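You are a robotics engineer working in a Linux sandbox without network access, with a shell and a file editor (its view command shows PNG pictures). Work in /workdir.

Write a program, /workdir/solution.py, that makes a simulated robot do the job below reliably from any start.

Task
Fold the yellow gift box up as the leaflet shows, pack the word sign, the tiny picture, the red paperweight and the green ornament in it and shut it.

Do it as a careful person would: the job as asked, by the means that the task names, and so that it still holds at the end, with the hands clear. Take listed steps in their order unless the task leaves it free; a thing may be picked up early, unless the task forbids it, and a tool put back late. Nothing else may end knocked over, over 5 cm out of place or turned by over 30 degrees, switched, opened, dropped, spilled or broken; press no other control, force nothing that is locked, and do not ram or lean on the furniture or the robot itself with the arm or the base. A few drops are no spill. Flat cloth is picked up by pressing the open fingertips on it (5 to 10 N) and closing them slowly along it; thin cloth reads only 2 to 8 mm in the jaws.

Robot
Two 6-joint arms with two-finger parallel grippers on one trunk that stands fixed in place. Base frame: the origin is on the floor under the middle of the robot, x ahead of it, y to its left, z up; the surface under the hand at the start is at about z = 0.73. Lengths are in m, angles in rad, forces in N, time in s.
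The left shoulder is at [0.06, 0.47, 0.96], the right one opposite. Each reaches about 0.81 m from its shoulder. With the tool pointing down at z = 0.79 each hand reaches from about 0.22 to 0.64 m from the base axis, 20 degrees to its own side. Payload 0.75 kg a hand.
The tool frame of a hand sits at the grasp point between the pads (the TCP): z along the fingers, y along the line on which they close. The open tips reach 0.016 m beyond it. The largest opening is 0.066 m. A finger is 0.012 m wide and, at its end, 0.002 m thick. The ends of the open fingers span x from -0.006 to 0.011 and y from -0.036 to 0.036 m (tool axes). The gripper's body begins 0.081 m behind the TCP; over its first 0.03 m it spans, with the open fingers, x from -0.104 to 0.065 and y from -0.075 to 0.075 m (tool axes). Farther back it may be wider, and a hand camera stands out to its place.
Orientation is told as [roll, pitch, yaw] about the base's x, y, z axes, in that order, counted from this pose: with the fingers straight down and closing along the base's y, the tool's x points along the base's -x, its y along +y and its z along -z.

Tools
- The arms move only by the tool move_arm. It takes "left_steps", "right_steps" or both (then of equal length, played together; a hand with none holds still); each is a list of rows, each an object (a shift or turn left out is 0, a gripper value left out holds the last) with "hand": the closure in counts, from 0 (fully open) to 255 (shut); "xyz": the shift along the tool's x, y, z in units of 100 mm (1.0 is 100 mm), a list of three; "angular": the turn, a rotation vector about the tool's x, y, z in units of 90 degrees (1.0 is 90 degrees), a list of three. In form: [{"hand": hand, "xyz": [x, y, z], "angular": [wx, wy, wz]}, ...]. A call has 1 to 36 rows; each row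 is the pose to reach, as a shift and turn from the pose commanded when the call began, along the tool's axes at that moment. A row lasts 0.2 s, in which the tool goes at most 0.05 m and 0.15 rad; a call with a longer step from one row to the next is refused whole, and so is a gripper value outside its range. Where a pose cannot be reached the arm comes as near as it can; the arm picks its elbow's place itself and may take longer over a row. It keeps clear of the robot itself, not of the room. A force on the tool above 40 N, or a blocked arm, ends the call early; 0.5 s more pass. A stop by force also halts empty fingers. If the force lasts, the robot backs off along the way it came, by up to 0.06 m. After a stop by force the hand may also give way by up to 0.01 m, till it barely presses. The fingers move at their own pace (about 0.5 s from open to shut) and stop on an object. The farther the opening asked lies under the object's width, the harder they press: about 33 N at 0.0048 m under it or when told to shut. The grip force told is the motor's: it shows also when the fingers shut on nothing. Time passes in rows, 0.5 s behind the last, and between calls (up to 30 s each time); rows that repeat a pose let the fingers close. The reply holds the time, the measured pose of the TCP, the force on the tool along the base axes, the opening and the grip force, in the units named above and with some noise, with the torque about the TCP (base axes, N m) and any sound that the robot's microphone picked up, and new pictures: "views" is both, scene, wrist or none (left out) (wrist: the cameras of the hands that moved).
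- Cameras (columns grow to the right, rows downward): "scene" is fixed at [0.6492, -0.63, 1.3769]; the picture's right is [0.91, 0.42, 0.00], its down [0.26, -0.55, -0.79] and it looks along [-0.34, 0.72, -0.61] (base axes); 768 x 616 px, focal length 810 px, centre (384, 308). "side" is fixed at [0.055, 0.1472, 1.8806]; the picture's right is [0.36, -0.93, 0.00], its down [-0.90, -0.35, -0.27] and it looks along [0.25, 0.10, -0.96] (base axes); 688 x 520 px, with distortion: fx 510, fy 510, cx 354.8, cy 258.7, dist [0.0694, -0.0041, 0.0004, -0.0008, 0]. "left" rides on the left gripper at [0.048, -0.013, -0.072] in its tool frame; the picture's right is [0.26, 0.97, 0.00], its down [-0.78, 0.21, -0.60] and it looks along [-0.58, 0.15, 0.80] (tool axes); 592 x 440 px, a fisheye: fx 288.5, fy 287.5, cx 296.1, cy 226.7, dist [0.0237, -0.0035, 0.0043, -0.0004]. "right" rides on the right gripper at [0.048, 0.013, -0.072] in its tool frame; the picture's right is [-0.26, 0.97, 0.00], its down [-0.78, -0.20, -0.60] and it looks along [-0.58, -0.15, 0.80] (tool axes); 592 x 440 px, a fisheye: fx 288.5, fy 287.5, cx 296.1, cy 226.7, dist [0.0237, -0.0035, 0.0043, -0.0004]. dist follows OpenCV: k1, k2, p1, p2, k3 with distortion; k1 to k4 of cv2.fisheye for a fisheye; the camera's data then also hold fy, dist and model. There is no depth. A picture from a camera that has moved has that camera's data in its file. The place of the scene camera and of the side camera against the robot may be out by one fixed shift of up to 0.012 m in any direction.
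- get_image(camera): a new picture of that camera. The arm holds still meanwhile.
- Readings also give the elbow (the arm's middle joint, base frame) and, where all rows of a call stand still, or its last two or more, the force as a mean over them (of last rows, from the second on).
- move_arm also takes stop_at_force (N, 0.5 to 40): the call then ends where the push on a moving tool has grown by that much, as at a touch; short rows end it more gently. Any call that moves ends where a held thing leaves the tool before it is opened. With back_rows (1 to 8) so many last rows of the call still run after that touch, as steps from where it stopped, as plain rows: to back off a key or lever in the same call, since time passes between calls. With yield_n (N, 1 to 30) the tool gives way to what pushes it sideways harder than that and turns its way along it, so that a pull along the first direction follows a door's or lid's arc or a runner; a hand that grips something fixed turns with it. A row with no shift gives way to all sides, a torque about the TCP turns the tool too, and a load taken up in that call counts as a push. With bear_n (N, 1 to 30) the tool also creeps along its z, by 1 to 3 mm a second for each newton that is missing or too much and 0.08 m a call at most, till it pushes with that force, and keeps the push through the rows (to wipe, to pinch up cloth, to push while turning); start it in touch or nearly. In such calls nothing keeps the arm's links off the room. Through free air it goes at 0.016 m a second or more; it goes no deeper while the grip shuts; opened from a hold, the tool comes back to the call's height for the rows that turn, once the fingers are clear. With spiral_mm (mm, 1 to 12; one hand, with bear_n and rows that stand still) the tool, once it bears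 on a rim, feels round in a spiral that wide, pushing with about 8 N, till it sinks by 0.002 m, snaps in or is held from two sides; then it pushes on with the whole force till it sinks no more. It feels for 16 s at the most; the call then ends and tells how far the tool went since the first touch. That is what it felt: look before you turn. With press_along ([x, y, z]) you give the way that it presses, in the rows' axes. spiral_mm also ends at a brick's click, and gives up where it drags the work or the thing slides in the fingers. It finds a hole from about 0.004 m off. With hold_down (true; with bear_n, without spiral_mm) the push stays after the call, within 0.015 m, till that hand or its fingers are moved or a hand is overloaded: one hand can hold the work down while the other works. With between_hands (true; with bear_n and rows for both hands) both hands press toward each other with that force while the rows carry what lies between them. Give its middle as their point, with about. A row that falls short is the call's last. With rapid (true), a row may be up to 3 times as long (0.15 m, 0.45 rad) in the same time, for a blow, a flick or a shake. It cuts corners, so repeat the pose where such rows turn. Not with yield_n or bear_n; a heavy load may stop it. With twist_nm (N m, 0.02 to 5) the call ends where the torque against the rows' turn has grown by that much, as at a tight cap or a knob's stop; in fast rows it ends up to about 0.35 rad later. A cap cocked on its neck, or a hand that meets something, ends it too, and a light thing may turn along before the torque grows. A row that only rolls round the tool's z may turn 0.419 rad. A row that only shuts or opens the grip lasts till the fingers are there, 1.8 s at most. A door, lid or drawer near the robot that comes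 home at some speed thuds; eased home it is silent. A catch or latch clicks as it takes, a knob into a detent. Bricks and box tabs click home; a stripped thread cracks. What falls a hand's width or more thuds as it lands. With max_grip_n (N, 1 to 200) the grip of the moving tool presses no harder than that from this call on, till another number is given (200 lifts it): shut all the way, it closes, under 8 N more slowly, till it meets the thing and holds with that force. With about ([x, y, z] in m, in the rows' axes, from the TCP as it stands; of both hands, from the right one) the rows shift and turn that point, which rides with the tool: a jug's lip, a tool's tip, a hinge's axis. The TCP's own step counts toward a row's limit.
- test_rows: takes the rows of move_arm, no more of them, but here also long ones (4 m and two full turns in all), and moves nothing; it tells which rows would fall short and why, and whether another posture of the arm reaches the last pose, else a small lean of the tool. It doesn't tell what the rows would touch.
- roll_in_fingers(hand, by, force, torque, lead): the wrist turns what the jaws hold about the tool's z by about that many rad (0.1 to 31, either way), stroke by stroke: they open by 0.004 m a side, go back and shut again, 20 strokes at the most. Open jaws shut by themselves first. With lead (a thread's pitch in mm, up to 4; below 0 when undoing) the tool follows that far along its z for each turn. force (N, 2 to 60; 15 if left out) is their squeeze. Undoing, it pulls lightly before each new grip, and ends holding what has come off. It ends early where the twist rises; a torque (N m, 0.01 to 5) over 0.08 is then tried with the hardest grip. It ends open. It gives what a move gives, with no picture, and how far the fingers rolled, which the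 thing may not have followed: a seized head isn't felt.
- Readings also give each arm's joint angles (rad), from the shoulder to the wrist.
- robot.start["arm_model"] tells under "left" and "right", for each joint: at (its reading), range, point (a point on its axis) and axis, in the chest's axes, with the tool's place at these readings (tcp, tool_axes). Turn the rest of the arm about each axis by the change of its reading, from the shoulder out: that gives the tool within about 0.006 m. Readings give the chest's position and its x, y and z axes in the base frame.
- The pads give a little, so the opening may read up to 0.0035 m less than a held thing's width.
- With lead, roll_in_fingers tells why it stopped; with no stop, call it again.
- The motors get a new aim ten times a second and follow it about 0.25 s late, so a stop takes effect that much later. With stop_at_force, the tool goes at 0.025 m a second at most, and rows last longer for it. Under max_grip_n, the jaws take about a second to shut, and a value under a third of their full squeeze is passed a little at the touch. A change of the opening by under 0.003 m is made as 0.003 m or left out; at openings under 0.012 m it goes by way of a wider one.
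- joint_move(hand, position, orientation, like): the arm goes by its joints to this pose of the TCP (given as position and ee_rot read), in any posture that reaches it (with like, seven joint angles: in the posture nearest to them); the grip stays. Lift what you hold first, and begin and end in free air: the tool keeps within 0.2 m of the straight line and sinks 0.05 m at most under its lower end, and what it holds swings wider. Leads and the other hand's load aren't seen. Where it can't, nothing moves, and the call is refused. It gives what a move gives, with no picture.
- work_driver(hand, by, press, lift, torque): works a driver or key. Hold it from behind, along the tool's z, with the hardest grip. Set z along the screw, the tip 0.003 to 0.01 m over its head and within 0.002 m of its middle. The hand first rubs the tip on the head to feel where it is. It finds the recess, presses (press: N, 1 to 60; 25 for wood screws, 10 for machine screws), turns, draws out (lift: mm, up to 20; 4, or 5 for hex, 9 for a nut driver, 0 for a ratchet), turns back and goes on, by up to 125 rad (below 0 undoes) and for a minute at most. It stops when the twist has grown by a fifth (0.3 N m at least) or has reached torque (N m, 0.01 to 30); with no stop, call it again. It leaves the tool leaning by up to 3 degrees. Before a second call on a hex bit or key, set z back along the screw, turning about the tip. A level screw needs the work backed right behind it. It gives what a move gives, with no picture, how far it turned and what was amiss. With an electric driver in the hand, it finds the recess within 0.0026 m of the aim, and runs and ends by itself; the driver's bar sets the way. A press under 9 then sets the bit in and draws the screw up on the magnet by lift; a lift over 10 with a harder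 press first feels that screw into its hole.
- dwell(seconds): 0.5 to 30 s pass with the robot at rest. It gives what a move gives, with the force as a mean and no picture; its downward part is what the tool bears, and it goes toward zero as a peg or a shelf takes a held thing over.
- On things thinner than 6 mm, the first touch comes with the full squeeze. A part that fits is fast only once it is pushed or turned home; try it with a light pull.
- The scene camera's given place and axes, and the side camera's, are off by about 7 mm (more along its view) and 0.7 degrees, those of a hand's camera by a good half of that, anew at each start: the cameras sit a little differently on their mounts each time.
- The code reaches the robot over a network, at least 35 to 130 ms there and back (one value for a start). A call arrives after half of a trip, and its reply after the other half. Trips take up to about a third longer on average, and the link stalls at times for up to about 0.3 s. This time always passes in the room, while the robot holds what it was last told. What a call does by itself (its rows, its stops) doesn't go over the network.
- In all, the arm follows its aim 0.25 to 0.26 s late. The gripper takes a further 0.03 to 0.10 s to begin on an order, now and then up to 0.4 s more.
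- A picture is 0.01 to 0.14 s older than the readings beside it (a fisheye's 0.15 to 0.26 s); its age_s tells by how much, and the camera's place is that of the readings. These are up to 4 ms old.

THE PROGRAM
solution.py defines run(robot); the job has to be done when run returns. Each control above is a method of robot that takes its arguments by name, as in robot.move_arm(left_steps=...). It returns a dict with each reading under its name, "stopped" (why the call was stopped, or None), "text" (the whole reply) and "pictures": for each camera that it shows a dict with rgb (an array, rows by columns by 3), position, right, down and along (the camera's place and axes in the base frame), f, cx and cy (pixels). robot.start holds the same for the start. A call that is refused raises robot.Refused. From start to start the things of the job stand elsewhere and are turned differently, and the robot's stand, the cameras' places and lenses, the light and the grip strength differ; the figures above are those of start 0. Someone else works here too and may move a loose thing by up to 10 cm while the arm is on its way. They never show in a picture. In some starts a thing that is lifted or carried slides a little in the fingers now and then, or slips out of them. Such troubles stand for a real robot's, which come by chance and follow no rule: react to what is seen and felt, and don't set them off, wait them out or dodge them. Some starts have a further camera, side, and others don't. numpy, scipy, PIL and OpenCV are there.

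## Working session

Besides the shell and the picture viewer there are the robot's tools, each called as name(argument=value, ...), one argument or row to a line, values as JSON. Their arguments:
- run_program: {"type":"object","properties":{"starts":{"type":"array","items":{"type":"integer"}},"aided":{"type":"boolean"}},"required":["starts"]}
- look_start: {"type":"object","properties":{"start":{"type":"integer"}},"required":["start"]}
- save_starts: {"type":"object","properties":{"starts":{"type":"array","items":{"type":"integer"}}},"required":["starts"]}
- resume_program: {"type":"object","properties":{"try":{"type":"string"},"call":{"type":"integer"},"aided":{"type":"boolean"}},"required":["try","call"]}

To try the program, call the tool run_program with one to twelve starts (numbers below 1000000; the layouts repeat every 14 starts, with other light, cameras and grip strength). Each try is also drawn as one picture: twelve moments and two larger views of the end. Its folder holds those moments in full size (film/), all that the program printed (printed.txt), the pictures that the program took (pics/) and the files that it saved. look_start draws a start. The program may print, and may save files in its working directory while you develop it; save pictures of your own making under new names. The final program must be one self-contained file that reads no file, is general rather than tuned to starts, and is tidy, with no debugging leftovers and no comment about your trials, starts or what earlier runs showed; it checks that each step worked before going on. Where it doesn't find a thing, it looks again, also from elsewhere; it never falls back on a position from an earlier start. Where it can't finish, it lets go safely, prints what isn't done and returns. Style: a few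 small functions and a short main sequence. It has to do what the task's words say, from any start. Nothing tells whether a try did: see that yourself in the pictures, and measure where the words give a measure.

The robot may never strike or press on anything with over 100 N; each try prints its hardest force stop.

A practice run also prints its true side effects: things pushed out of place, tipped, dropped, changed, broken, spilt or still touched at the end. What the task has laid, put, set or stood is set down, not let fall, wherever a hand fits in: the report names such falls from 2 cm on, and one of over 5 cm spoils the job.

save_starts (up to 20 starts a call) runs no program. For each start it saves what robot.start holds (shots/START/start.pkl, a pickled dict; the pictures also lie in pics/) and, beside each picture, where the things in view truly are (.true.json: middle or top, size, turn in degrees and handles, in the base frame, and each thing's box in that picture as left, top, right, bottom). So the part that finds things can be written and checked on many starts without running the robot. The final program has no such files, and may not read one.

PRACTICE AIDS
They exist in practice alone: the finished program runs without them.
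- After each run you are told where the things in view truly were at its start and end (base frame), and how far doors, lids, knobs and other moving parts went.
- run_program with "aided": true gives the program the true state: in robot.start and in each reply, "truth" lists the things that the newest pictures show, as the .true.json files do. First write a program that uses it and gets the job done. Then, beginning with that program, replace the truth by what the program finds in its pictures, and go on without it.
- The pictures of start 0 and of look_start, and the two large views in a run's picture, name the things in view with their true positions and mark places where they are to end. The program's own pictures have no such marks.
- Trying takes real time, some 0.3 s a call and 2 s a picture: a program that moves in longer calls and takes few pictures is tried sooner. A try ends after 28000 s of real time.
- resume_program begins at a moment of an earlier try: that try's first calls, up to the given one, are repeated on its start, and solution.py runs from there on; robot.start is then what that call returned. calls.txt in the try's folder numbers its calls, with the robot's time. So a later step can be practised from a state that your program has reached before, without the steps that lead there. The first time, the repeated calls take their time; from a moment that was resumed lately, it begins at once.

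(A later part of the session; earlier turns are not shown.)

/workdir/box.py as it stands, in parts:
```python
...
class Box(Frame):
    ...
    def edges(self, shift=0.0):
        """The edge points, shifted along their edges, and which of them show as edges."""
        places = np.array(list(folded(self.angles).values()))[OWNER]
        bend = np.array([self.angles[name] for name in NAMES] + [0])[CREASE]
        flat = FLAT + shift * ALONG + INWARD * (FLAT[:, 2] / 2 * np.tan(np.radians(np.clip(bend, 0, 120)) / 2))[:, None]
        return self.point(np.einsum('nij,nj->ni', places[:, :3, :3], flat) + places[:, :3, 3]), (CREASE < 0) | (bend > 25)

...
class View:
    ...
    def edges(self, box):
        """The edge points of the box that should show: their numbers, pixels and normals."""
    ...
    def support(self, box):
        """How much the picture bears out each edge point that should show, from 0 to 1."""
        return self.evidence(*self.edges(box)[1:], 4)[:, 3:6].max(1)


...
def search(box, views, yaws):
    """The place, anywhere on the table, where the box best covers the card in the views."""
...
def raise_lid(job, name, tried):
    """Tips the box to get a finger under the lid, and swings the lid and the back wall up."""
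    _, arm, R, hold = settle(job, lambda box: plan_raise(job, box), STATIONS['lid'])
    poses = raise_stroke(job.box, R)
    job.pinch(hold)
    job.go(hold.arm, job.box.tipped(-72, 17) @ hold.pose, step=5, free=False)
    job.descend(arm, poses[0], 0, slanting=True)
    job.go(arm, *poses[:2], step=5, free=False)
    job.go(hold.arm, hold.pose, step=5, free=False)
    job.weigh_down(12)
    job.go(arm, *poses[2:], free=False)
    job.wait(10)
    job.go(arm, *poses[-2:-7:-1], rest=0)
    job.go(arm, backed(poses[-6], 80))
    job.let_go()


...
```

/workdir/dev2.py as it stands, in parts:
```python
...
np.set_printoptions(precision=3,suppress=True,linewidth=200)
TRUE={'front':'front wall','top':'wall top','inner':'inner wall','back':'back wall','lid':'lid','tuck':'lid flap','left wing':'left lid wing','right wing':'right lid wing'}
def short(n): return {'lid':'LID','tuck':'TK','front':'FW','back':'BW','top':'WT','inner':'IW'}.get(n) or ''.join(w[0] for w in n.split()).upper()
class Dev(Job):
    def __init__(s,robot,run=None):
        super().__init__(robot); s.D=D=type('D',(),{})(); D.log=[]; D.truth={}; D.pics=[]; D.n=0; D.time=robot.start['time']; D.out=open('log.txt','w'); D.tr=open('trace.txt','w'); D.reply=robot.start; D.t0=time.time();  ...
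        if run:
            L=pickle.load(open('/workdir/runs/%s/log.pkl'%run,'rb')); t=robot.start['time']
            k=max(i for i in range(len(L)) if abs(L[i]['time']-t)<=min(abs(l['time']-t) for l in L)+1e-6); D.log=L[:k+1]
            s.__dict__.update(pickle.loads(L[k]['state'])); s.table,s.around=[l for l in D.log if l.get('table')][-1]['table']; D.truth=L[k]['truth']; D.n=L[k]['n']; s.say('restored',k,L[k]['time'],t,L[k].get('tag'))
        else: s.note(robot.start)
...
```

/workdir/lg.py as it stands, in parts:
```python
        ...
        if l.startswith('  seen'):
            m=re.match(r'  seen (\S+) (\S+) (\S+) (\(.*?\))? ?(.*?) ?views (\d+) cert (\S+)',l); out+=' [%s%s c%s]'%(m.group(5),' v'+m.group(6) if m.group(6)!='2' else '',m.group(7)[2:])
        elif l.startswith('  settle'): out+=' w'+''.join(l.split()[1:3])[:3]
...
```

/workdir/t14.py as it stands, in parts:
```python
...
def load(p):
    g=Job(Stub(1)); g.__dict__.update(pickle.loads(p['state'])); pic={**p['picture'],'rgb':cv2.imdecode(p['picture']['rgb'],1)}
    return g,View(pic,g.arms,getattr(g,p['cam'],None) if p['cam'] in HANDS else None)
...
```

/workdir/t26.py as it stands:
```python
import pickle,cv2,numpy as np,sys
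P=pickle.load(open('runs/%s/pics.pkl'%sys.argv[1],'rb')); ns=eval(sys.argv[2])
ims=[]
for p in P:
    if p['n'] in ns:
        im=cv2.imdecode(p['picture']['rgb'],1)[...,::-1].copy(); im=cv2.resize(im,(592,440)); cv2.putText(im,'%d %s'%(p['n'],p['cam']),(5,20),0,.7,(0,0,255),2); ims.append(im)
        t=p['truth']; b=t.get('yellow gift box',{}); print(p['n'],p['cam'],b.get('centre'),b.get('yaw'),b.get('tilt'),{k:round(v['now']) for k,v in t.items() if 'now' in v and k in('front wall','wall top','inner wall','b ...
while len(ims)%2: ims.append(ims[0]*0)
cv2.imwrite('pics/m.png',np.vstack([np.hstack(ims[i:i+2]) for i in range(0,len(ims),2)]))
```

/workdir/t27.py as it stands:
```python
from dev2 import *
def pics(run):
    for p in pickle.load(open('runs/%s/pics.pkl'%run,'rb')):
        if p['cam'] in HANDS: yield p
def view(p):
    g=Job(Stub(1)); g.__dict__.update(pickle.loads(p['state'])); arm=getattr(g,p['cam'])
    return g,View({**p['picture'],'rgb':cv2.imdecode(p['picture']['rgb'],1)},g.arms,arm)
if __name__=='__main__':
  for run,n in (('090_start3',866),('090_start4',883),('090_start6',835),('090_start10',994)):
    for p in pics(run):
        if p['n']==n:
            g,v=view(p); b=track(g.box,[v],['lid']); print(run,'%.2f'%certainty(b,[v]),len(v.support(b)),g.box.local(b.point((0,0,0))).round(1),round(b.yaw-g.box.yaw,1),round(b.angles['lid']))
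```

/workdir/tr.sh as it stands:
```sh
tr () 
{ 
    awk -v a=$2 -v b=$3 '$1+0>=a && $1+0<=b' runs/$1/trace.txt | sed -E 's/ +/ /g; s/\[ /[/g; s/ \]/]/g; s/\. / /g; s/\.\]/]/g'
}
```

View /workdir/pics/m.png

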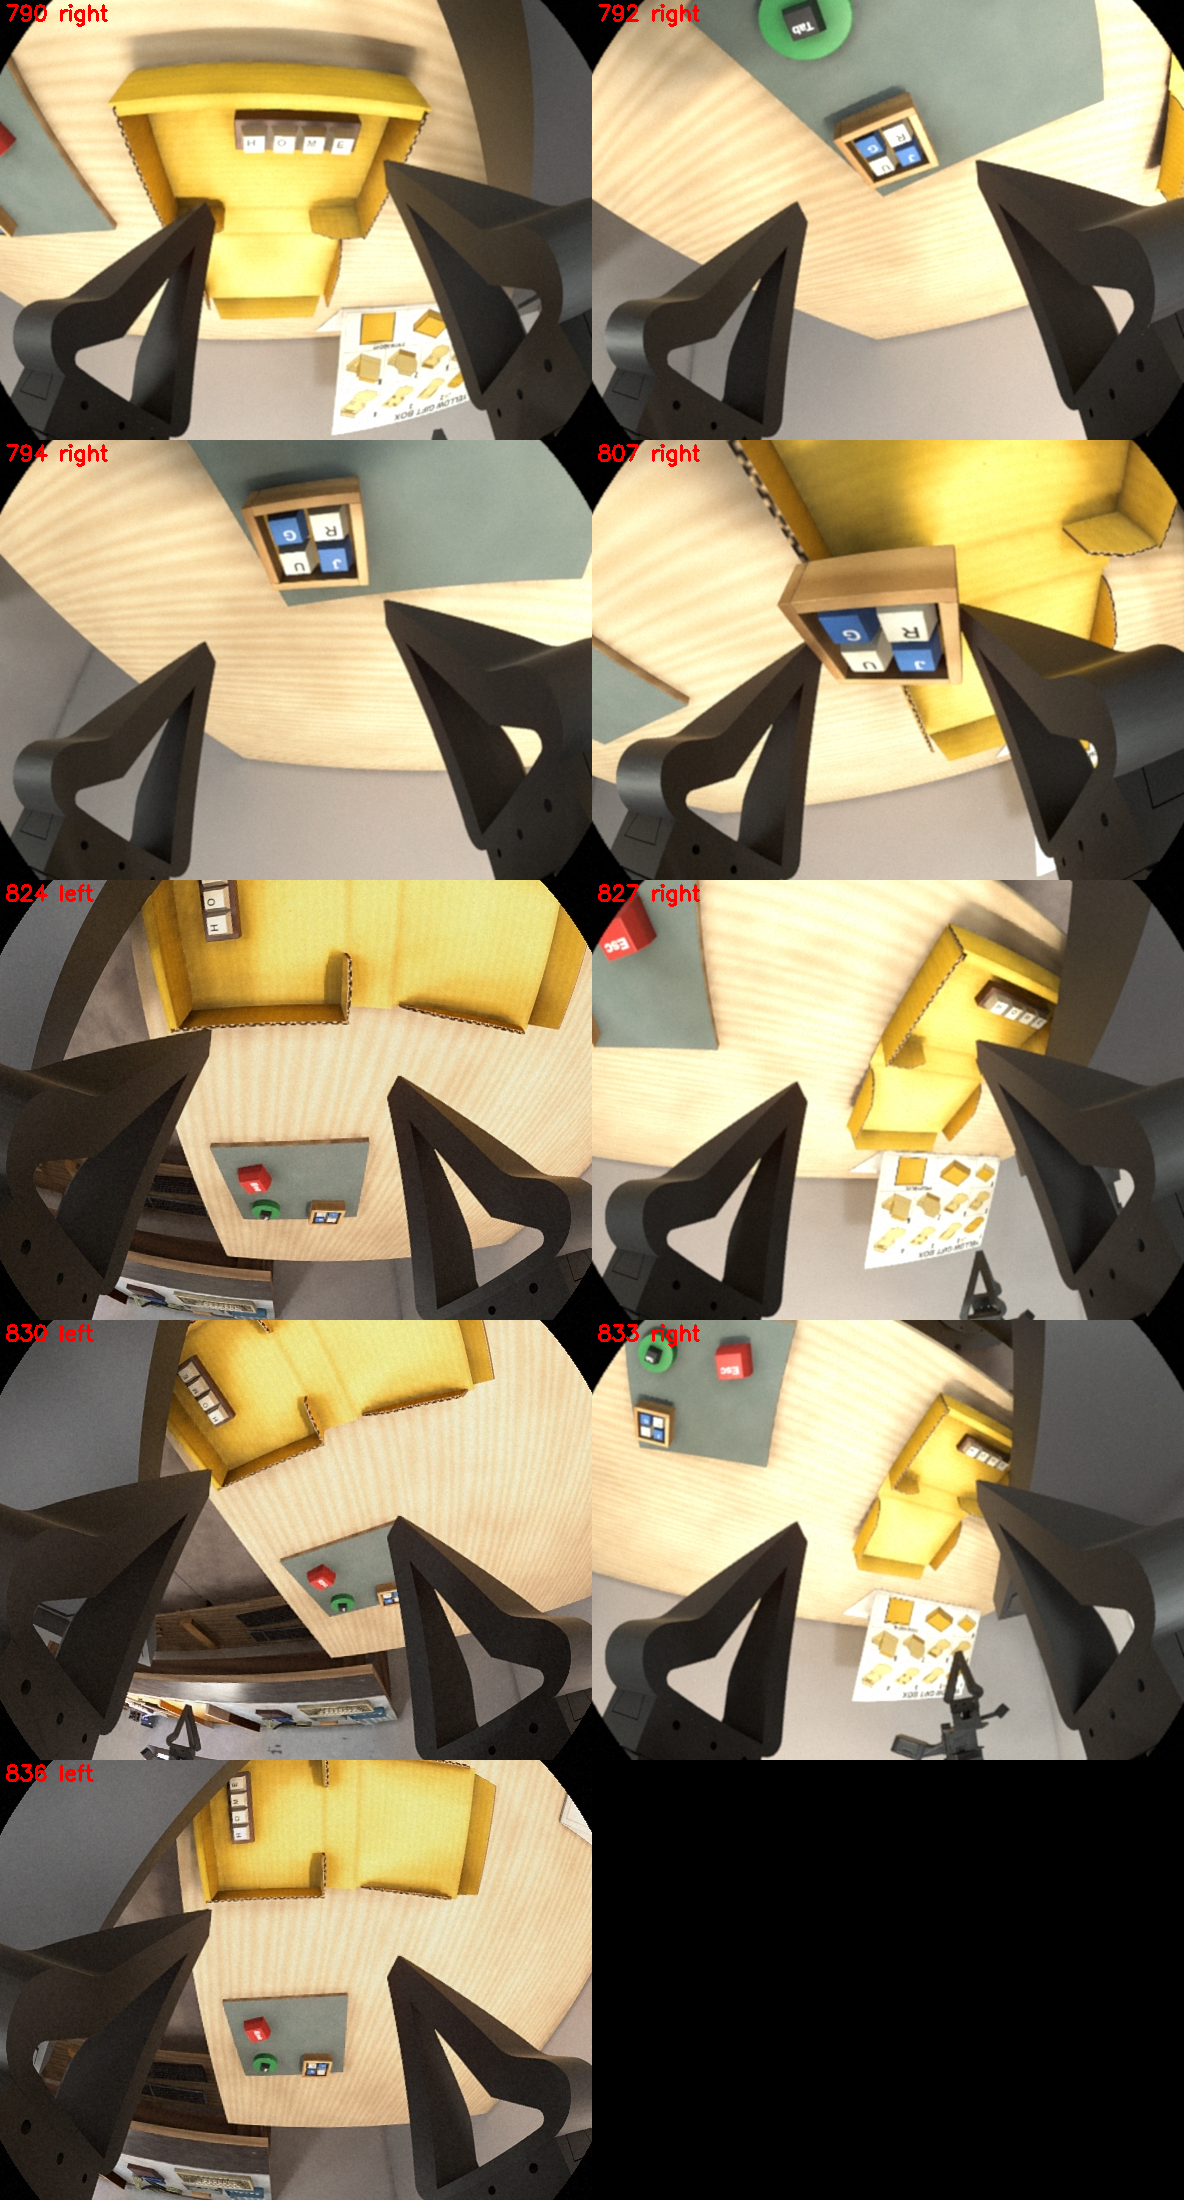

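```bash
cd /workdir; python3 lg.py 092 1,11 | cut -c1-420
```

```text
--- start 1
survey 0.297 0.099 -46.5 (0.292 0.093 -47.0 tilt 0) 1957
survey@30
prise_side RS@30 w18l [LS 0/1 RS 0/0 c79]
prise_side RS@75 w19l [LS 0/1 RS 1/-0 c80]
prise_side RS@120 w19l [LS 1/1 RS 0/-0 c80]
prise_side RS@164 w18l [LS 1/1 RS 1/0 c79]
prise_side RS@208 w18l [LS -1/1 RS 1/-0 c80]
prise_side RS@254 w18l [LS 0/1 RS 1/0 c80]
prise_side RS@299 w18l [LS -0/1 RS -0/-0 c81] FAILED Trouble('the crease of the right side is not folded') [('drive', 98), ('main', 4), ('fold_sides', 1774), ('insist', 1767)]
--- start 11
survey 0.38 0.067 -59.6 (0.377 0.061 -60.0 tilt 0) 1816
survey@30
prise_side RS@30 w29l [LS 2/1 RS 10/8 c92]
prise_side LS@74 swivel@74 [ c91] swivel@113 [ c92] w26r [LS 16/14 RS 15/12 c90]
fold_side RS@195 w26r held(RS158) [RS 97/95 RFE -41/-41 RBE 37/-41 c82]
fold_side LS@224 w25l held(LS156) [LS 92/93 LFE -36/-35 LBE -35/-35 RBE 37/-41 c79]
fold_ear RFE@253 carry@253 [RBE 37/-41 c78] w22r held(RFE155) [RS 87/88 RFE 92/93 RBE 37/-41 c79]
fold_ear RBE@296 w27l held() [RS 86/88 RBE 92/-41 c83]
fold_ear LBE@322 w27l held(LBE143) [LS 85/85 LBE 85/85 RBE 92/-40 c83]
fold_ear LFE@349 carry@349 [RBE 92/-40 c80] w12r held(LFE158) [LS 85/85 LFE 95/94 RBE 92/-40 c88]
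fold_front front@391 carry@391 [RBE 92/-40 c81] w20r stand_front@411 held(FW92 LFE126 RFE128) [FW 54/53 WT -1/1 IW 3/1 RBE 92/-40 c84] latch_front@428 [FW 52/54 WT 6/43 IW 102/64 RBE 92/-40 c77]
fold_front front@473 carry@473 [WT 6/43 IW 102/64 RBE 92/-40 c74] w19r [FW 57/53 WT 4/43 IW 96/64 RBE 92/-40 c80] latch_front@498 [FW 50/54 WT 10/43 IW 103/68 RBE 92/-40 c77]
fold_front front@539 w15r [FW 57/53 WT 6/43 IW 97/68 RBE 92/-40 c81] latch_front@549 [FW 57/54 WT 7/43 IW 96/68 RBE 92/-40 c80]
fold_front front@590 w19r [FW 54/53 WT 7/43 IW 96/68 RBE 92/-40 c80] latch_front@600 [FW 50/54 WT 10/43 IW 103/68 RBE 92/-40 c77]
fold_front front@641 w14r [FW 54/53 WT 6/43 IW 96/68 RBE 92/-40 c80] latch_front@651 [FW 50/54 WT 11/43 IW 107/74 LFE 95/88 RBE 92/-40 c78]
fold_front front@692 w13r [FW 55/53 WT 5/43 IW 103/74 LFE 95/88 RBE 92/-40 c80] latch_front@702 [FW 51/54 WT 5/42 IW 112/74 LFE 95/87 RBE 92/-40 c79]
fold_front front@743 carry@743 [WT 5/42 IW 112/74 LFE 95/87 RBE 92/-40 c74] w21r [FW 50/53 WT 25/42 IW 85/74 LFE 95/87 RBE 92/-40 c79] latch_front@768 [FW 52/54 WT 10/42 IW 104/74 LFE 95/87 RBE 92/-40 c78] FAILED Trouble('the crease of the front is not folded') [('drive', 98), ('main', 4), ('fold_front_wall', 1785), ('insist', 1767)]
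```

```bash
cd /workdir; for k in 14 16 19 21 22 23 24; do python3 lg.py 092 $k | sed -n '1,/raise_lid/p' | grep -v "^survey@\|raise_lid" | cut -c1-260; done
```

```text
--- start 14
survey 0.324 0.122 -17.5 (0.325 0.118 -18.0 tilt 0) 1747
prise_side RS@30 swivel@30 [ c88] w28l [LS 1/0 RS 13/11 c88]
prise_side LS@112 w29r [LS 22/20 RS 22/20 c87]
fold_side RS@155 w26r held(RS159) [RS 95/95 RFE -41/-41 RBE -42/-41 c86]
fold_side LS@184 w22l held(LS159) [LS 95/95 LFE -42/-43 LBE -42/-43 c87]
fold_ear RFE@213 carry@213 [ c77] w23r held(RFE156) [RS 89/89 RFE 93/94 c84]
fold_ear RBE@256 w25l held(RBE150) [RS 88/89 RBE 91/90 c84]
fold_ear LBE@282 w27l held(LBE145) [LS 83/83 LBE 88/87 c87]
fold_ear LFE@309 carry@309 [ c79] w12r held(LFE160) [LS 87/86 LFE 95/96 c84]
fold_front front@350 carry@350 [ c79] w20r stand_front@370 >> call 379 stopped in row 13 (right hand): the force on the tool passed its limit at 40 N (the readings are f !!a hand was stopped by force [('stand_front', 1357), ('work', 961) !!a hand was stopped b
fold_front front@391 w18r [FW 49/46 WT 3/9 IW 3/1 c81] latch_front@401 >> call 423 heard: click, click [FW 89/89 WT 71/79 IW 83/100 c82]
--- start 16
survey 0.308 0.102 -35.5 (0.311 0.103 -35.0 tilt 0) 1736
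prise_side RS@30 swivel@30 [ c92] w28l [LS -1/0 RS 11/12 c92]
prise_side LS@112 w26r [LS 11/12 RS 16/16 c92]
fold_side LS@154 w25l held(LS157) [LS 93/94 LFE -38/-38 LBE -38/-38 c89]
fold_side RS@183 w22r held(RS156) [RS 91/93 RFE -34/-35 RBE -35/-35 c89]
fold_ear RFE@214 carry@214 [ c81] w23r held(RFE154) [RS 87/85 RFE 92/92 c86]
fold_ear RBE@257 w25l held(RBE151) [RS 88/88 RBE 91/90 c88]
fold_ear LBE@283 w27l held(LBE146) [LS 82/82 LBE 86/87 c89]
fold_ear LFE@310 carry@310 [ c81] w10r held(LFE155) [LS 84/84 LFE 92/92 c87]
fold_front front@351 carry@351 [ c79] w20r stand_front@371 held(FW93 LFE143 RFE155) [FW 54/54 WT 14/17 IW 2/1 c78] latch_front@388 >> call 410 heard: click, click [FW 89/89 WT 89/80 IW 44/99 c80]
--- start 19
survey 0.324 -0.024 -89.3 (0.329 -0.023 -89.0 tilt 0) 1866
prise_side RS@30 w29l [LS -1/0 RS -0/0 c93]
prise_side RS@76 w29l [LS -1/0 RS -1/0 c93]
prise_side RS@121 w29l [LS -2/0 RS 11/11 c93]
prise_side LS@166 w29r [LS 13/15 RS 16/16 c93]
fold_side LS@211 w26l held(LS157) [LS 94/94 LFE -38/-37 LBE -37/-37 c93]
fold_side RS@240 w22r held(RS156) [RS 93/93 RFE -36/-36 RBE -36/-36 c89]
fold_ear RFE@271 carry@271 [ c84] w25r held(RFE150) [RS 81/80 RFE 89/90 c82]
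fold_ear RBE@312 w25l held(RBE147) [RS 86/87 RBE 90/88 c86]
fold_ear LBE@338 w27l held(LBE147) [LS 82/82 LBE 87/88 c86]
fold_ear LFE@365 carry@365 [ c77] w12r held(LFE162) [LS 85/84 LFE 96/97 c87]
fold_front front@407 carry@407 [ c78] w20r stand_front@427 >> call 436 stopped in row 13 (right hand): the force on the tool passed its limit at 40 N (the readings are f !!a hand was stopped by force [('stand_front', 1357), ('work', 961) !!a hand was stopped b
fold_front front@448 w19r [FW 49/46 WT 1/8 IW 6/1 c80] latch_front@458 >> call 480 heard: click, click [FW 88/89 WT 79/78 IW 91/100 c82]
--- start 21
survey 0.358 0.199 -55.3 (0.352 0.197 -55.0 tilt 0) 1959
prise_side RS@30 w24l [LS 0/-0 RS 9/12 c91]
prise_side LS@75 w24r [LS 13/15 RS 16/16 c92]
fold_side LS@121 swivel@121 [ c87] w26l held(LS159) [LS 94/95 LFE -43/-42 LBE -41/-42 c89]
fold_side RS@189 w24r held(RS159) [RS 95/95 RFE -42/-43 RBE -38/-43 c89]
fold_ear RFE@218 carry@218 [ c77] w11r held(RFE155) [RS 88/87 RFE 92/93 c85]
fold_ear RBE@261 carry@261 [ c79] w25l held(RBE157) [RS 88/88 RBE 94/94 c84]
fold_ear LBE@302 w27l held(LBE145) [LS 87/87 LBE 86/87 c87]
fold_ear LFE@330 carry@330 [ c83] w7ri held(LFE159) [LS 87/87 LFE 95/95 c85]
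fold_front front@371 carry@371 [ c80] w9ri stand_front@391 held(FW93 LFE146 RFE145) [FW 56/53 WT 11/20 IW 5/1 c84] latch_front@408 >> call 430 heard: click, click [FW 87/89 WT 68/79 IW 85/100 c78]
--- start 22
survey 0.378 0.16 -83.6 (0.382 0.159 -84.0 tilt 0) 1694
prise_side RS@30 w28l [LS -1/1 RS 6/5 c87]
prise_side RS@72 w28l [LS 1/1 RS 18/15 c88]
prise_side LS@118 w29r [LS 14/13 RS 22/20 c86]
fold_side LS@163 w26l held(LS156) [LS 93/93 LFE -38/-36 LBE -35/-36 c89]
fold_side RS@192 w24r held(RS157) [RS 94/94 RFE -38/-37 RBE -35/-37 c84]
fold_ear RFE@223 carry@223 [ c82] w23r held(RFE153) [RS 86/86 RFE 91/92 c83]
fold_ear RBE@268 w25l held(RBE149) [RS 86/88 RBE 91/89 c86]
fold_ear LBE@294 w27l held(LBE145) [LS 84/83 LBE 88/87 c85]
fold_ear LFE@321 carry@321 [ c77] w14r held(LFE155) [LS 86/86 LFE 91/93 c84]
fold_front front@362 carry@362 [ c78] w21r stand_front@382 held(FW92 LFE117 RFE117) [FW 55/53 WT 12/17 IW 2/1 c80] latch_front@399 >> call 421 heard: click, click [FW 84/89 WT 121/79 IW 60/100 c76]
--- start 23
survey 0.4 0.175 -21.3 (0.392 0.175 -21.0 tilt 0) 1711
prise_side RS@30 swivel@30 [ c87] w27l [LS -0/1 RS 7/8 c87]
prise_side RS@113 w27l [LS -0/0 RS 12/12 c87]
prise_side LS@158 swivel@158 [ c85] swivel@196 [ c87] swivel@235 [ c89] swivel@272 [ c87] swivel@309 [ c88] !!there is no place where both hands reach the box [('prise_side',  [LS 0/-0 RS 12/12 c87]
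prise_side LS@354 swivel@354 [ c87] swivel@392 [ c88] swivel@431 [ c88] swivel@470 [ c87] swivel@508 [ c88] !!there is no place where both hands reach the box [('prise_side',  [LS -0/0 RS 12/13 c88]
prise_side LS@551 swivel@551 [ c89] w22r [LS 13/12 RS 17/17 c86]
fold_side LS@633 w25l held(LS155) [LS 92/93 LFE -34/-34 LBE -33/-34 c88]
fold_side RS@662 w18r held(RS159) [RS 95/95 RFE -40/-42 RBE -43/-42 c87]
fold_ear RFE@695 carry@695 [ c84] w23r held(RFE153) [RS 87/87 RFE 90/91 c84]
fold_ear RBE@738 w25l held(RBE148) [RS 89/89 RBE 90/88 c85]
fold_ear LBE@764 w27l held(LBE144) [LS 84/84 LBE 87/86 c88]
fold_ear LFE@791 carry@791 [ c79] w11r held(LFE156) [LS 86/86 LFE 92/94 c87]
fold_front front@832 carry@832 [ c81] w21r stand_front@852 held(FW92 LFE125 RFE126) [FW 55/53 WT 10/20 IW 7/1 c82] latch_front@869 >> call 891 heard: click, click [FW 86/89 WT 129/79 IW 51/99 c77]
--- start 24
survey 0.385 0.08 -33.7 (0.384 0.079 -34.0 tilt 0) 1577
prise_side RS@30 w28l [LS 1/1 RS 8/8 c88]
prise_side RS@75 w28l [LS -0/0 RS 13/12 c88]
prise_side LS@122 swivel@122 [ c88] w24r [LS 17/13 RS 18/17 c87]
fold_side LS@204 w25l held(LS156) [LS 93/93 LFE -35/-36 LBE -35/-36 c87]
fold_side RS@233 w17r held(RS159) [RS 96/95 RFE -41/-42 RBE -42/-42 c89]
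fold_ear RFE@262 carry@262 [ c83] w25r held(RFE150) [RS 83/81 RFE 90/90 c84]
fold_ear RBE@305 w25l held(RBE151) [RS 88/88 RBE 91/90 c85]
fold_ear LBE@331 w27l held(LBE147) [LS 82/82 LBE 88/88 c87]
fold_ear LFE@358 carry@358 [ c82] w13r held(LFE160) [LS 85/85 LFE 95/96 c86]
fold_front front@399 carry@399 [ c80] w21r stand_front@419 held(FW92 LFE124 RFE124) [FW 53/53 WT -1/3 IW 5/1 c82] latch_front@436 >> call 460 heard: click, click [FW 87/89 WT 92/79 IW 77/100 c80]
```

```bash
cd /workdir; grep -n "seen" runs/092_start11/log.txt | sed -n '5,12p' | cut -c1-150; cat > t29.py <<'E'
from t27 import *
import sys
run=sys.argv[1]; ns=eval(sys.argv[2]); ims=[]
L=pickle.load(open('runs/%s/log.pkl'%run,'rb'))
for p in pics(run):
    if p['n'] in ns:
        g,v=view(p); b=pickle.loads([l for l in L if l['n']>=p['n']][0]['state'])['box']
        im=cv2.imdecode(p['picture']['rgb'],1)[...,::-1].copy(); i,uv,n=v.edges(b); s=v.support(b)
        for q,w in zip(uv,s): cv2.circle(im,tuple(int(x) for x in q),0,(255*int(w<.5),0,int(255*(w>=.5))),-1)
        im=cv2.resize(im,(592,440)); cv2.putText(im,'%d %s'%(p['n'],p['cam']),(5,20),0,.7,(0,0,255),2); ims.append(im)
while len(ims)%2: ims.append(ims[0]*0)
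cv2.imwrite('pics/m.png',np.vstack([np.hstack(ims[i:i+2]) for i in range(0,len(ims),2)]))
E
python3 t29.py 092_start11 "list(range(215,225))+list(range(314,323))"
```

```text
16:  seen 0.372 0.091 -67.9 (0.367 0.085 -68.0 tilt 0) RS 97/95 RFE -41/-41 RBE 37/-41 views 2 cert 0.82 call 224
20:  seen 0.371 0.093 -67.7 (0.368 0.088 -68.0 tilt 0) LS 92/93 LFE -36/-35 LBE -35/-35 RBE 37/-41 views 2 cert 0.79 call 253
23:  seen 0.361 0.145 -28.1 (0.358 0.138 -28.0 tilt 0) RBE 37/-41 views 2 cert 0.78 call 268
26:  seen 0.363 0.144 -28.4 (0.359 0.137 -28.0 tilt 0) RS 87/88 RFE 92/93 RBE 37/-41 views 2 cert 0.79 call 296
30:  seen 0.362 0.145 -28.4 (0.360 0.137 -28.0 tilt 0) RS 86/88 RBE 92/-41 views 2 cert 0.83 call 322
34:  seen 0.362 0.143 -28.4 (0.359 0.137 -28.0 tilt 0) LS 85/85 LBE 85/85 RBE 92/-40 views 2 cert 0.83 call 349
37:  seen 0.437 0.151 -25.7 (0.434 0.144 -26.0 tilt 0) RBE 92/-40 views 2 cert 0.80 call 365
40:  seen 0.438 0.150 -26.2 (0.435 0.143 -26.0 tilt 0) LS 85/85 LFE 95/94 RBE 92/-40 views 2 cert 0.88 call 391
```

View /workdir/pics/m.png

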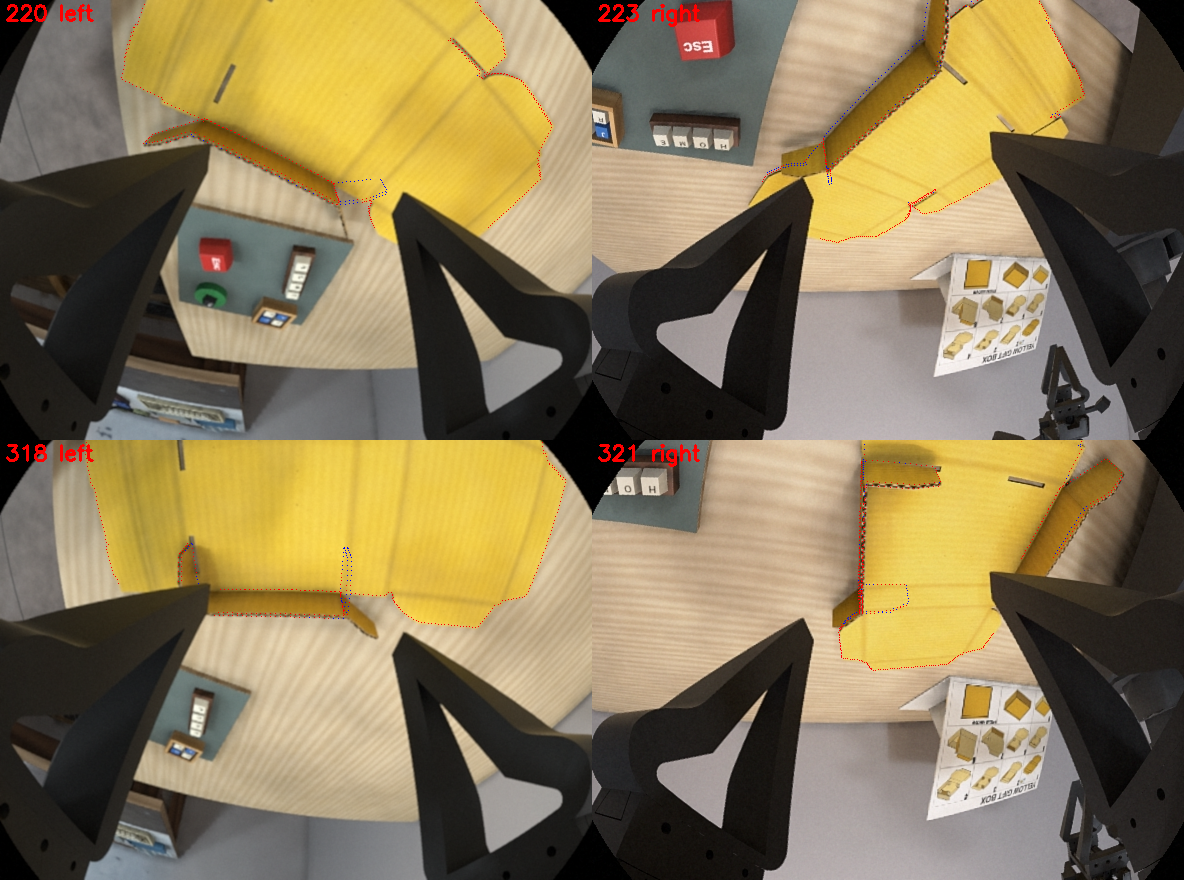

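```bash
cd /workdir; cat > t30.py <<'E'
from t27 import *
import sys
out=[]
for k in eval(sys.argv[2]):
    run='%s_start%d'%(sys.argv[1],k); P=list(pics(run)); L=pickle.load(open('runs/%s/log.pkl'%run,'rb'))
    seen=[l for l in open('runs/%s/log.txt'%run) if l.startswith('  seen')]
    for l,line in zip([l for l in L if l['tag']=='seen'],seen):
        if 'left lid wing' in l['truth'] and l['truth']['right lid wing']['now']>97 and l['truth']['left lid wing']['now']>90 and l['truth']['back wall']['now']<20: continue
        nv=int(re.search(r'views (\d+)',line).group(1)); V=[view(p)[1] for p in [p for p in P if p['n']<=l['n']][-nv:]]; b=pickle.loads(l['state'])['box']
        idx=np.concatenate([OWNER[v.edges(b)[0]] for v in V]); s=np.concatenate([v.support(b) for v in V])
        for n,a,t in re.findall(r'([A-Z]+) (-?\d+)/(-?\d+)',line):
            name=[x for x in NAMES if short(x)==n][0]; m=idx==NAMES.index(name); out.append((k,l['n'],n,int(a),int(t),m.sum(),s[m].mean() if m.any() else 1))
pickle.dump(out,open('t30_%s.pkl'%sys.argv[3],'wb'))
E
(python3 t30.py 092 "[11,12,14,16]" a & python3 t30.py 092 "[19,21,22,24]" b; wait); python3 - <<'E'
import pickle,numpy as np
R=pickle.load(open('t30_a.pkl','rb'))+pickle.load(open('t30_b.pkl','rb'))
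for n in dict.fromkeys(r[2] for r in R):
    g=[r for r in R if r[2]==n and abs(r[3]-r[4])<10]; b=[r for r in R if r[2]==n and abs(r[3]-r[4])>=10]
    print(n,'good',len(g),np.percentile([r[6] for r in g],[0,10,50]).round(2),'n',min(r[5] for r in g),'| bad',len(b),[(r[5],round(r[6],2)) for r in b][:7])
E
```

```text
LS good 45 [0.82 0.84 0.9 ] n 20 | bad 0 []
RS good 45 [0.69 0.75 0.86] n 46 | bad 0 []
RFE good 16 [0.8  0.81 0.86] n 48 | bad 0 []
RBE good 14 [0.49 0.56 0.79] n 57 | bad 25 [(np.int64(100), np.float64(0.49)), (np.int64(103), np.float64(0.35)), (np.int64(71), np.float64(0.27)), (np.int64(118), np.float64(0.36)), (np.int64(118), np.float64(0.49)), (np.int64(129), np.float64(0.48)), (np.int64(116), np.float64(0.47))]
LFE good 22 [0.45 0.48 0.83] n 7 | bad 0 []
LBE good 16 [0.72 0.77 0.83] n 70 | bad 0 []
FW good 30 [0.61 0.68 0.87] n 69 | bad 0 []
WT good 14 [0.62 0.64 0.81] n 8 | bad 19 [(np.int64(93), np.float64(0.97)), (np.int64(70), np.float64(0.48)), (np.int64(91), np.float64(0.55)), (np.int64(93), np.float64(0.98)), (np.int64(91), np.float64(0.54)), (np.int64(93), np.float64(0.56)), (np.int64(92), np.float64(0.65))]
IW good 11 [0.64 0.66 0.77] n 200 | bad 21 [(np.int64(274), np.float64(0.7)), (np.int64(252), np.float64(0.73)), (np.int64(263), np.float64(0.8)), (np.int64(256), np.float64(0.73)), (np.int64(263), np.float64(0.81)), (np.int64(272), np.float64(0.84)), (np.int64(261), np.float64(0.73))]
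BW good 74 [0.59 0.71 0.79] n 21 | bad 0 []
LID good 74 [0.35 0.58 0.8 ] n 11 | bad 0 []
LW good 14 [0.77 0.81 0.87] n 188 | bad 0 []
RW good 8 [0.77 0.83 0.88] n 149 | bad 0 []
TK good 13 [0.26 0.8  0.89] n 39 | bad 0 []
```

```bash
cd /workdir; . ./tr.sh; tr 092_start11 428 462 | grep -v " l r" | cut -c1-120; echo; tr 092_start16 388 412 | grep -v " l r" | cut -c1-120; python3 t26.py 092_start11 "list(range(420,428))+list(range(463,473))"
```

```text
429 r r27 [1.8 -198.4 104.2] [1.8 -139.7 116.5] F [-2 -9 1] o 60.0 g 0.1 miss [1.7 0.3 -0.4]
430 r r7 [-0.5 -199.8 49.8] [-0.4 -141.1 62] F [0 1 4] o 60.0 g 0.1 miss [-0.5 -1 0.2]
431 r r5 [-0.1 -199.3 35.4] [-0.2 -140.6 47.8] F [0 2 4] o 60.0 g 0.2 miss [-0.2 -0.6 0.9]
432 r r2 [-0.2 -198.9 28.7] [-0.4 -140.3 41.4] F [-1 0 4] o 60.0 g 0.1 miss [-0.3 -0.3 -0.7]
433 r r2 [1.9 -182.1 38.8] [1.7 -123.5 51.4] F [-2 -10 3] o 60.0 g 0.0 miss [1.7 -1.5 0.3]
434 r r2 [0.7 -164.8 48.5] [0.5 -106.1 61.1] F [-1 -11 2] o 60.0 g 0.1 miss [0.5 -0.1 1]
435 r r2 [-0.7 -149.3 54.8] [-1.1 -90.6 67.3] F [-3 -10 1] o 60.0 g 0.1 miss [-0.9 0.4 1.2]
436 r r2 [-1.8 -135.3 56.9] [-2 -76.9 69.6] F [-4 -12 1] o 59.8 g 0.0 miss [-1.9 0.2 1.5]
437 r r2 [0.1 -125.8 53.9] [0.1 -67.7 65.9] F [-2 -16 2] o 59.3 g 0.0 miss [0.1 -2.3 -1.9]
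438 r r2 [1.7 -116.7 49.5] [1.8 -58.6 61.5] F [-3 -17 3] o 59.3 g 0.0 miss [1.7 -3.2 -2.2]
439 r r2 [2 -108.5 42.6] [2 -50.2 54.9] F [-3 -16 4] o 59.5 g 0.0 miss [1.9 -3 -2]
440 r r2 [2.1 -103.4 34] [2 -45.1 46.1] F [-2 -15 5] o 59.5 g 0.0 miss [2 -2.8 -2.7]
441 r r2 [2.2 -95.2 29.9] [2 -42.2 41.2] F [-2 -14 10] o 54.2 g 0.1 miss [2.1 -1.3 -0.8]
442 r r2 [2.5 -85.7 29] [2.2 -41 38.6] F [-2 -12 14] o 45.8 g 0.1 miss [2.3 0.1 2.6]
443 r r2 [2.7 -78.2 26.2] [2.4 -39.5 34.7] F [-2 -11 13] o 39.6 g 0.0 miss [2.5 2.6 4.6]
444 r r2 [2.8 -74.6 22.4] [2.7 -41.8 28.5] F [-2 -11 11] o 33.4 g 1.7 miss [2.6 1.9 4.2]
445 r r2 [1.9 -74.9 14.4] [1.7 -42.2 18.1] F [-1 -11 6] o 32.9 g 0.7 miss [1.7 1.7 -0]
446 r r2 [1.9 -75 12.8] [1.6 -41.6 14.1] F [-2 -15 8] o 33.4 g 2.3 miss [1.8 1.2 1]
447 r r2 [1.9 -76.1 6.9] [1.7 -42.5 6.9] F [-2 -16 6] o 33.6 g 2.7 miss [1.7 0.2 -1.1]
448 r r5 [5.2 -71.3 4.2] [5.1 -62.9 4.1] F [2 13 -6] o 8.4 g 22.4 miss [5.1 -4.8 -3.9]
449 r r5 [4.4 -72.7 5.6] [4.3 -61.1 8] F [4 16 -5] o 11.8 g 33.0 miss [4.3 -1.8 -1.2]
450 r r5 [5.2 -72.1 7] [5.1 -63.9 6.6] F [-4 -22 3] o 8.2 g 33.2 miss [5.2 -2.9 -1.2]
451 r r5 [3.6 -73.3 4] [3.6 -61.7 6.4] F [5 18 -6] o 11.8 g 33.4 miss [3.6 -2.4 -2.8]
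452 r r5 [4.3 -72.9 5.8] [4.2 -64.7 5.5] F [-3 -23 4] o 8.2 g 32.5 miss [4.3 -3.7 -2.3]
453 r r6 [2.4 -74.7 1.4] [2.4 -61.7 4.7] F [3 14 -8] o 13.4 g 32.8 miss [2.4 -3 -4.9]
454 r r6 [4.9 -72.4 4.9] [4.8 -64 4.3] F [-3 -21 3] o 8.4 g 30.6 miss [4.9 -3.1 -3.4]
455 r r6 [1.9 -74.7 0.5] [1.9 -61.9 3.8] F [3 14 -11] o 13.2 g 33.2 miss [1.9 -3.1 -5.8]
456 r r5 [3.6 -73.5 5.1] [3.5 -65.3 5] F [-3 -23 4] o 8.2 g 32.1 miss [3.5 -4.1 -2.9]
457 r r4 [3.4 -73.6 5.3] [3.3 -65.4 5.2] F [3 11 -9] o 8.2 g 32.5 miss [3.4 -3.4 -2.8]
458 r r7 [2.7 -102.7 5.9] [1.7 -37.2 5.6] F [2 11 -5] o 65.5 g 0.1 miss [-1.2 -0.4 0.5]
459 r r1 [2.8 -103.1 5.7] [1.4 -37.7 5.4] F [4 20 -5] o 65.5 g 0.0 miss [-0 -0.4 -0.2]
460 r r7 [2.8 -101.2 65.6] [1.3 -35.7 65.1] F [0 5 -6] o 65.5 g 0.1 miss [-0.1 1.5 -0.4]
461 r r5 [3.2 -98.8 69.7] [1.3 -33.3 69.6] F [-0 -0 -5] o 65.5 g 0.2 miss [0.2 2.3 4.3]
462 r r8 [2.7 -100.7 138.2] [0.6 -35.2 138] F [-0 1 -6] o 65.5 g 0.0 miss [-0.3 -0.1 2.8]

389 r r25 [1 -199 104.3] [1 -140.7 116.5] F [-2 -9 1] o 59.5 g 0.0 miss [0.9 -0.5 -0.3]
390 r r7 [-0.3 -199.8 49.7] [-0.2 -141.5 61.7] F [-1 -0 3] o 59.5 g 0.1 miss [-0.3 -1.2 -0.1]
391 r r4 [-0.1 -197.3 35.2] [-0.2 -139.2 47.7] F [0 2 4] o 59.5 g 0.1 miss [-0.2 1 0.7]
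392 r r2 [-0.2 -197.6 30.2] [-0.2 -139.4 42.7] F [-0 1 3] o 59.5 g 0.0 miss [-0.2 0.8 0.7]
393 r r2 [1.5 -178.8 38.4] [1.4 -120.6 50.8] F [-1 -9 2] o 59.5 g 0.1 miss [1.5 1.7 -0.1]
394 r r2 [1.4 -162.2 47.9] [1.4 -104.1 60.6] F [-1 -11 2] o 59.5 g 0.2 miss [1.3 2.1 0.5]
395 r r2 [0.5 -146.9 55.4] [0.4 -88.7 67.9] F [-1 -11 1] o 59.5 g 0.1 miss [0.4 2.5 1.9]
396 r r2 [1.3 -132.8 55.9] [1.1 -75 68.8] F [1 -1 2] o 59.2 g 0.1 miss [1.1 2.3 0.5]
397 r r2 [1.5 -122.7 55.1] [1.6 -64.9 67.8] F [-1 -12 2] o 59.2 g 0.1 miss [1.5 0.4 -0.4]
398 r r2 [1.4 -113.6 50.6] [1.4 -56.1 63.3] F [-2 -15 3] o 58.9 g 0.1 miss [1.3 -0.6 -0.8]
399 r r2 [1.2 -105.7 42.4] [1.3 -47.9 54.9] F [-2 -14 4] o 59.2 g 0.1 miss [1.2 -0.5 -2.2]
400 r r2 [1.1 -101.5 33.2] [1.3 -43.6 45.6] F [-2 -12 7] o 59.2 g 0.0 miss [1.1 -1.2 -3.4]
401 r r2 [1.4 -95.1 27.9] [1.4 -42.7 39.2] F [-2 -15 8] o 53.6 g 0.1 miss [1.3 -1.6 -2.8]
402 r r2 [1.4 -86.8 24.7] [1.4 -42.2 34.2] F [-2 -12 10] o 45.6 g 0.1 miss [1.3 -1 -1.8]
403 r r2 [1.3 -80.7 21.8] [1.3 -41 30.2] F [-1 -11 9] o 40.6 g 0.0 miss [1.2 0.7 0.2]
404 r r2 [1.4 -75.3 18.6] [1.3 -42.9 24.6] F [-2 -11 9] o 32.9 g 1.3 miss [1.3 1 0.4]
405 r r2 [1.5 -75.4 14.9] [1.3 -42.8 18.7] F [-2 -10 7] o 32.9 g 0.7 miss [1.4 1.1 0.5]
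406 r r2 [1.4 -73.8 12.5] [1.5 -41 13.9] F [-1 -12 6] o 32.9 g 0.6 miss [1.4 1.9 0.8]
407 r r2 [0.7 -75.3 6.7] [0.7 -42.1 7.1] F [-2 -11 4] o 33.2 g 1.4 miss [0.7 0.6 -1.1]
408 r r5 [4.5 -69.1 6.2] [4.4 -60.7 6.1] F [3 12 -5] o 8.4 g 24.2 miss [4.4 -2.7 -1.8]
409 r r5 [2.7 -71.7 6.2] [2.6 -59.9 8.7] F [3 18 -6] o 12.1 g 24.1 miss [2.6 -0.8 -0.5]
410 r r5 [2.9 -70.7 7.4] [2.9 -62.3 7.1] F [-2 -21 5] o 8.4 g 23.1 miss [3 -1.5 -0.7]
411 r r4 [2.5 -71.5 7.2] [2.5 -63.1 7.2] F [3 21 -7] o 8.4 g 24.0 miss [2.4 -1.3 -0.8]
412 r r7 [2 -99.6 8.2] [2.1 -33.9 8.4] F [2 12 -5] o 65.7 g 0.1 miss [-0.4 0.5 1.1]
422 scene [0.359, 0.08, 0.731] -19.0 0 {'front wall': 92, 'wall top': 1, 'inner wall': 1, 'back wall': 0, 'left lid wing': 1, 'lid': 0, 'right lid wing': 1, 'lid flap': 0}
426 right [0.359, 0.078, 0.731] -19.0 0 {'front wall': 53, 'wall top': 1, 'inner wall': 1, 'back wall': 0, 'left lid wing': 1, 'lid': 0, 'right lid wing': 1, 'lid flap': 0}
469 left [0.362, 0.077, 0.731] -20.0 0 {'front wall': 54, 'wall top': 43, 'inner wall': 64, 'back wall': 0, 'left lid wing': 1, 'lid': 0, 'right lid wing': 1, 'lid flap': 0}
472 right [0.362, 0.077, 0.731] -20.0 0 {'front wall': 54, 'wall top': 43, 'inner wall': 64, 'back wall': 0, 'left lid wing': 1, 'lid': 0, 'right lid wing': 1, 'lid flap': 0}
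```

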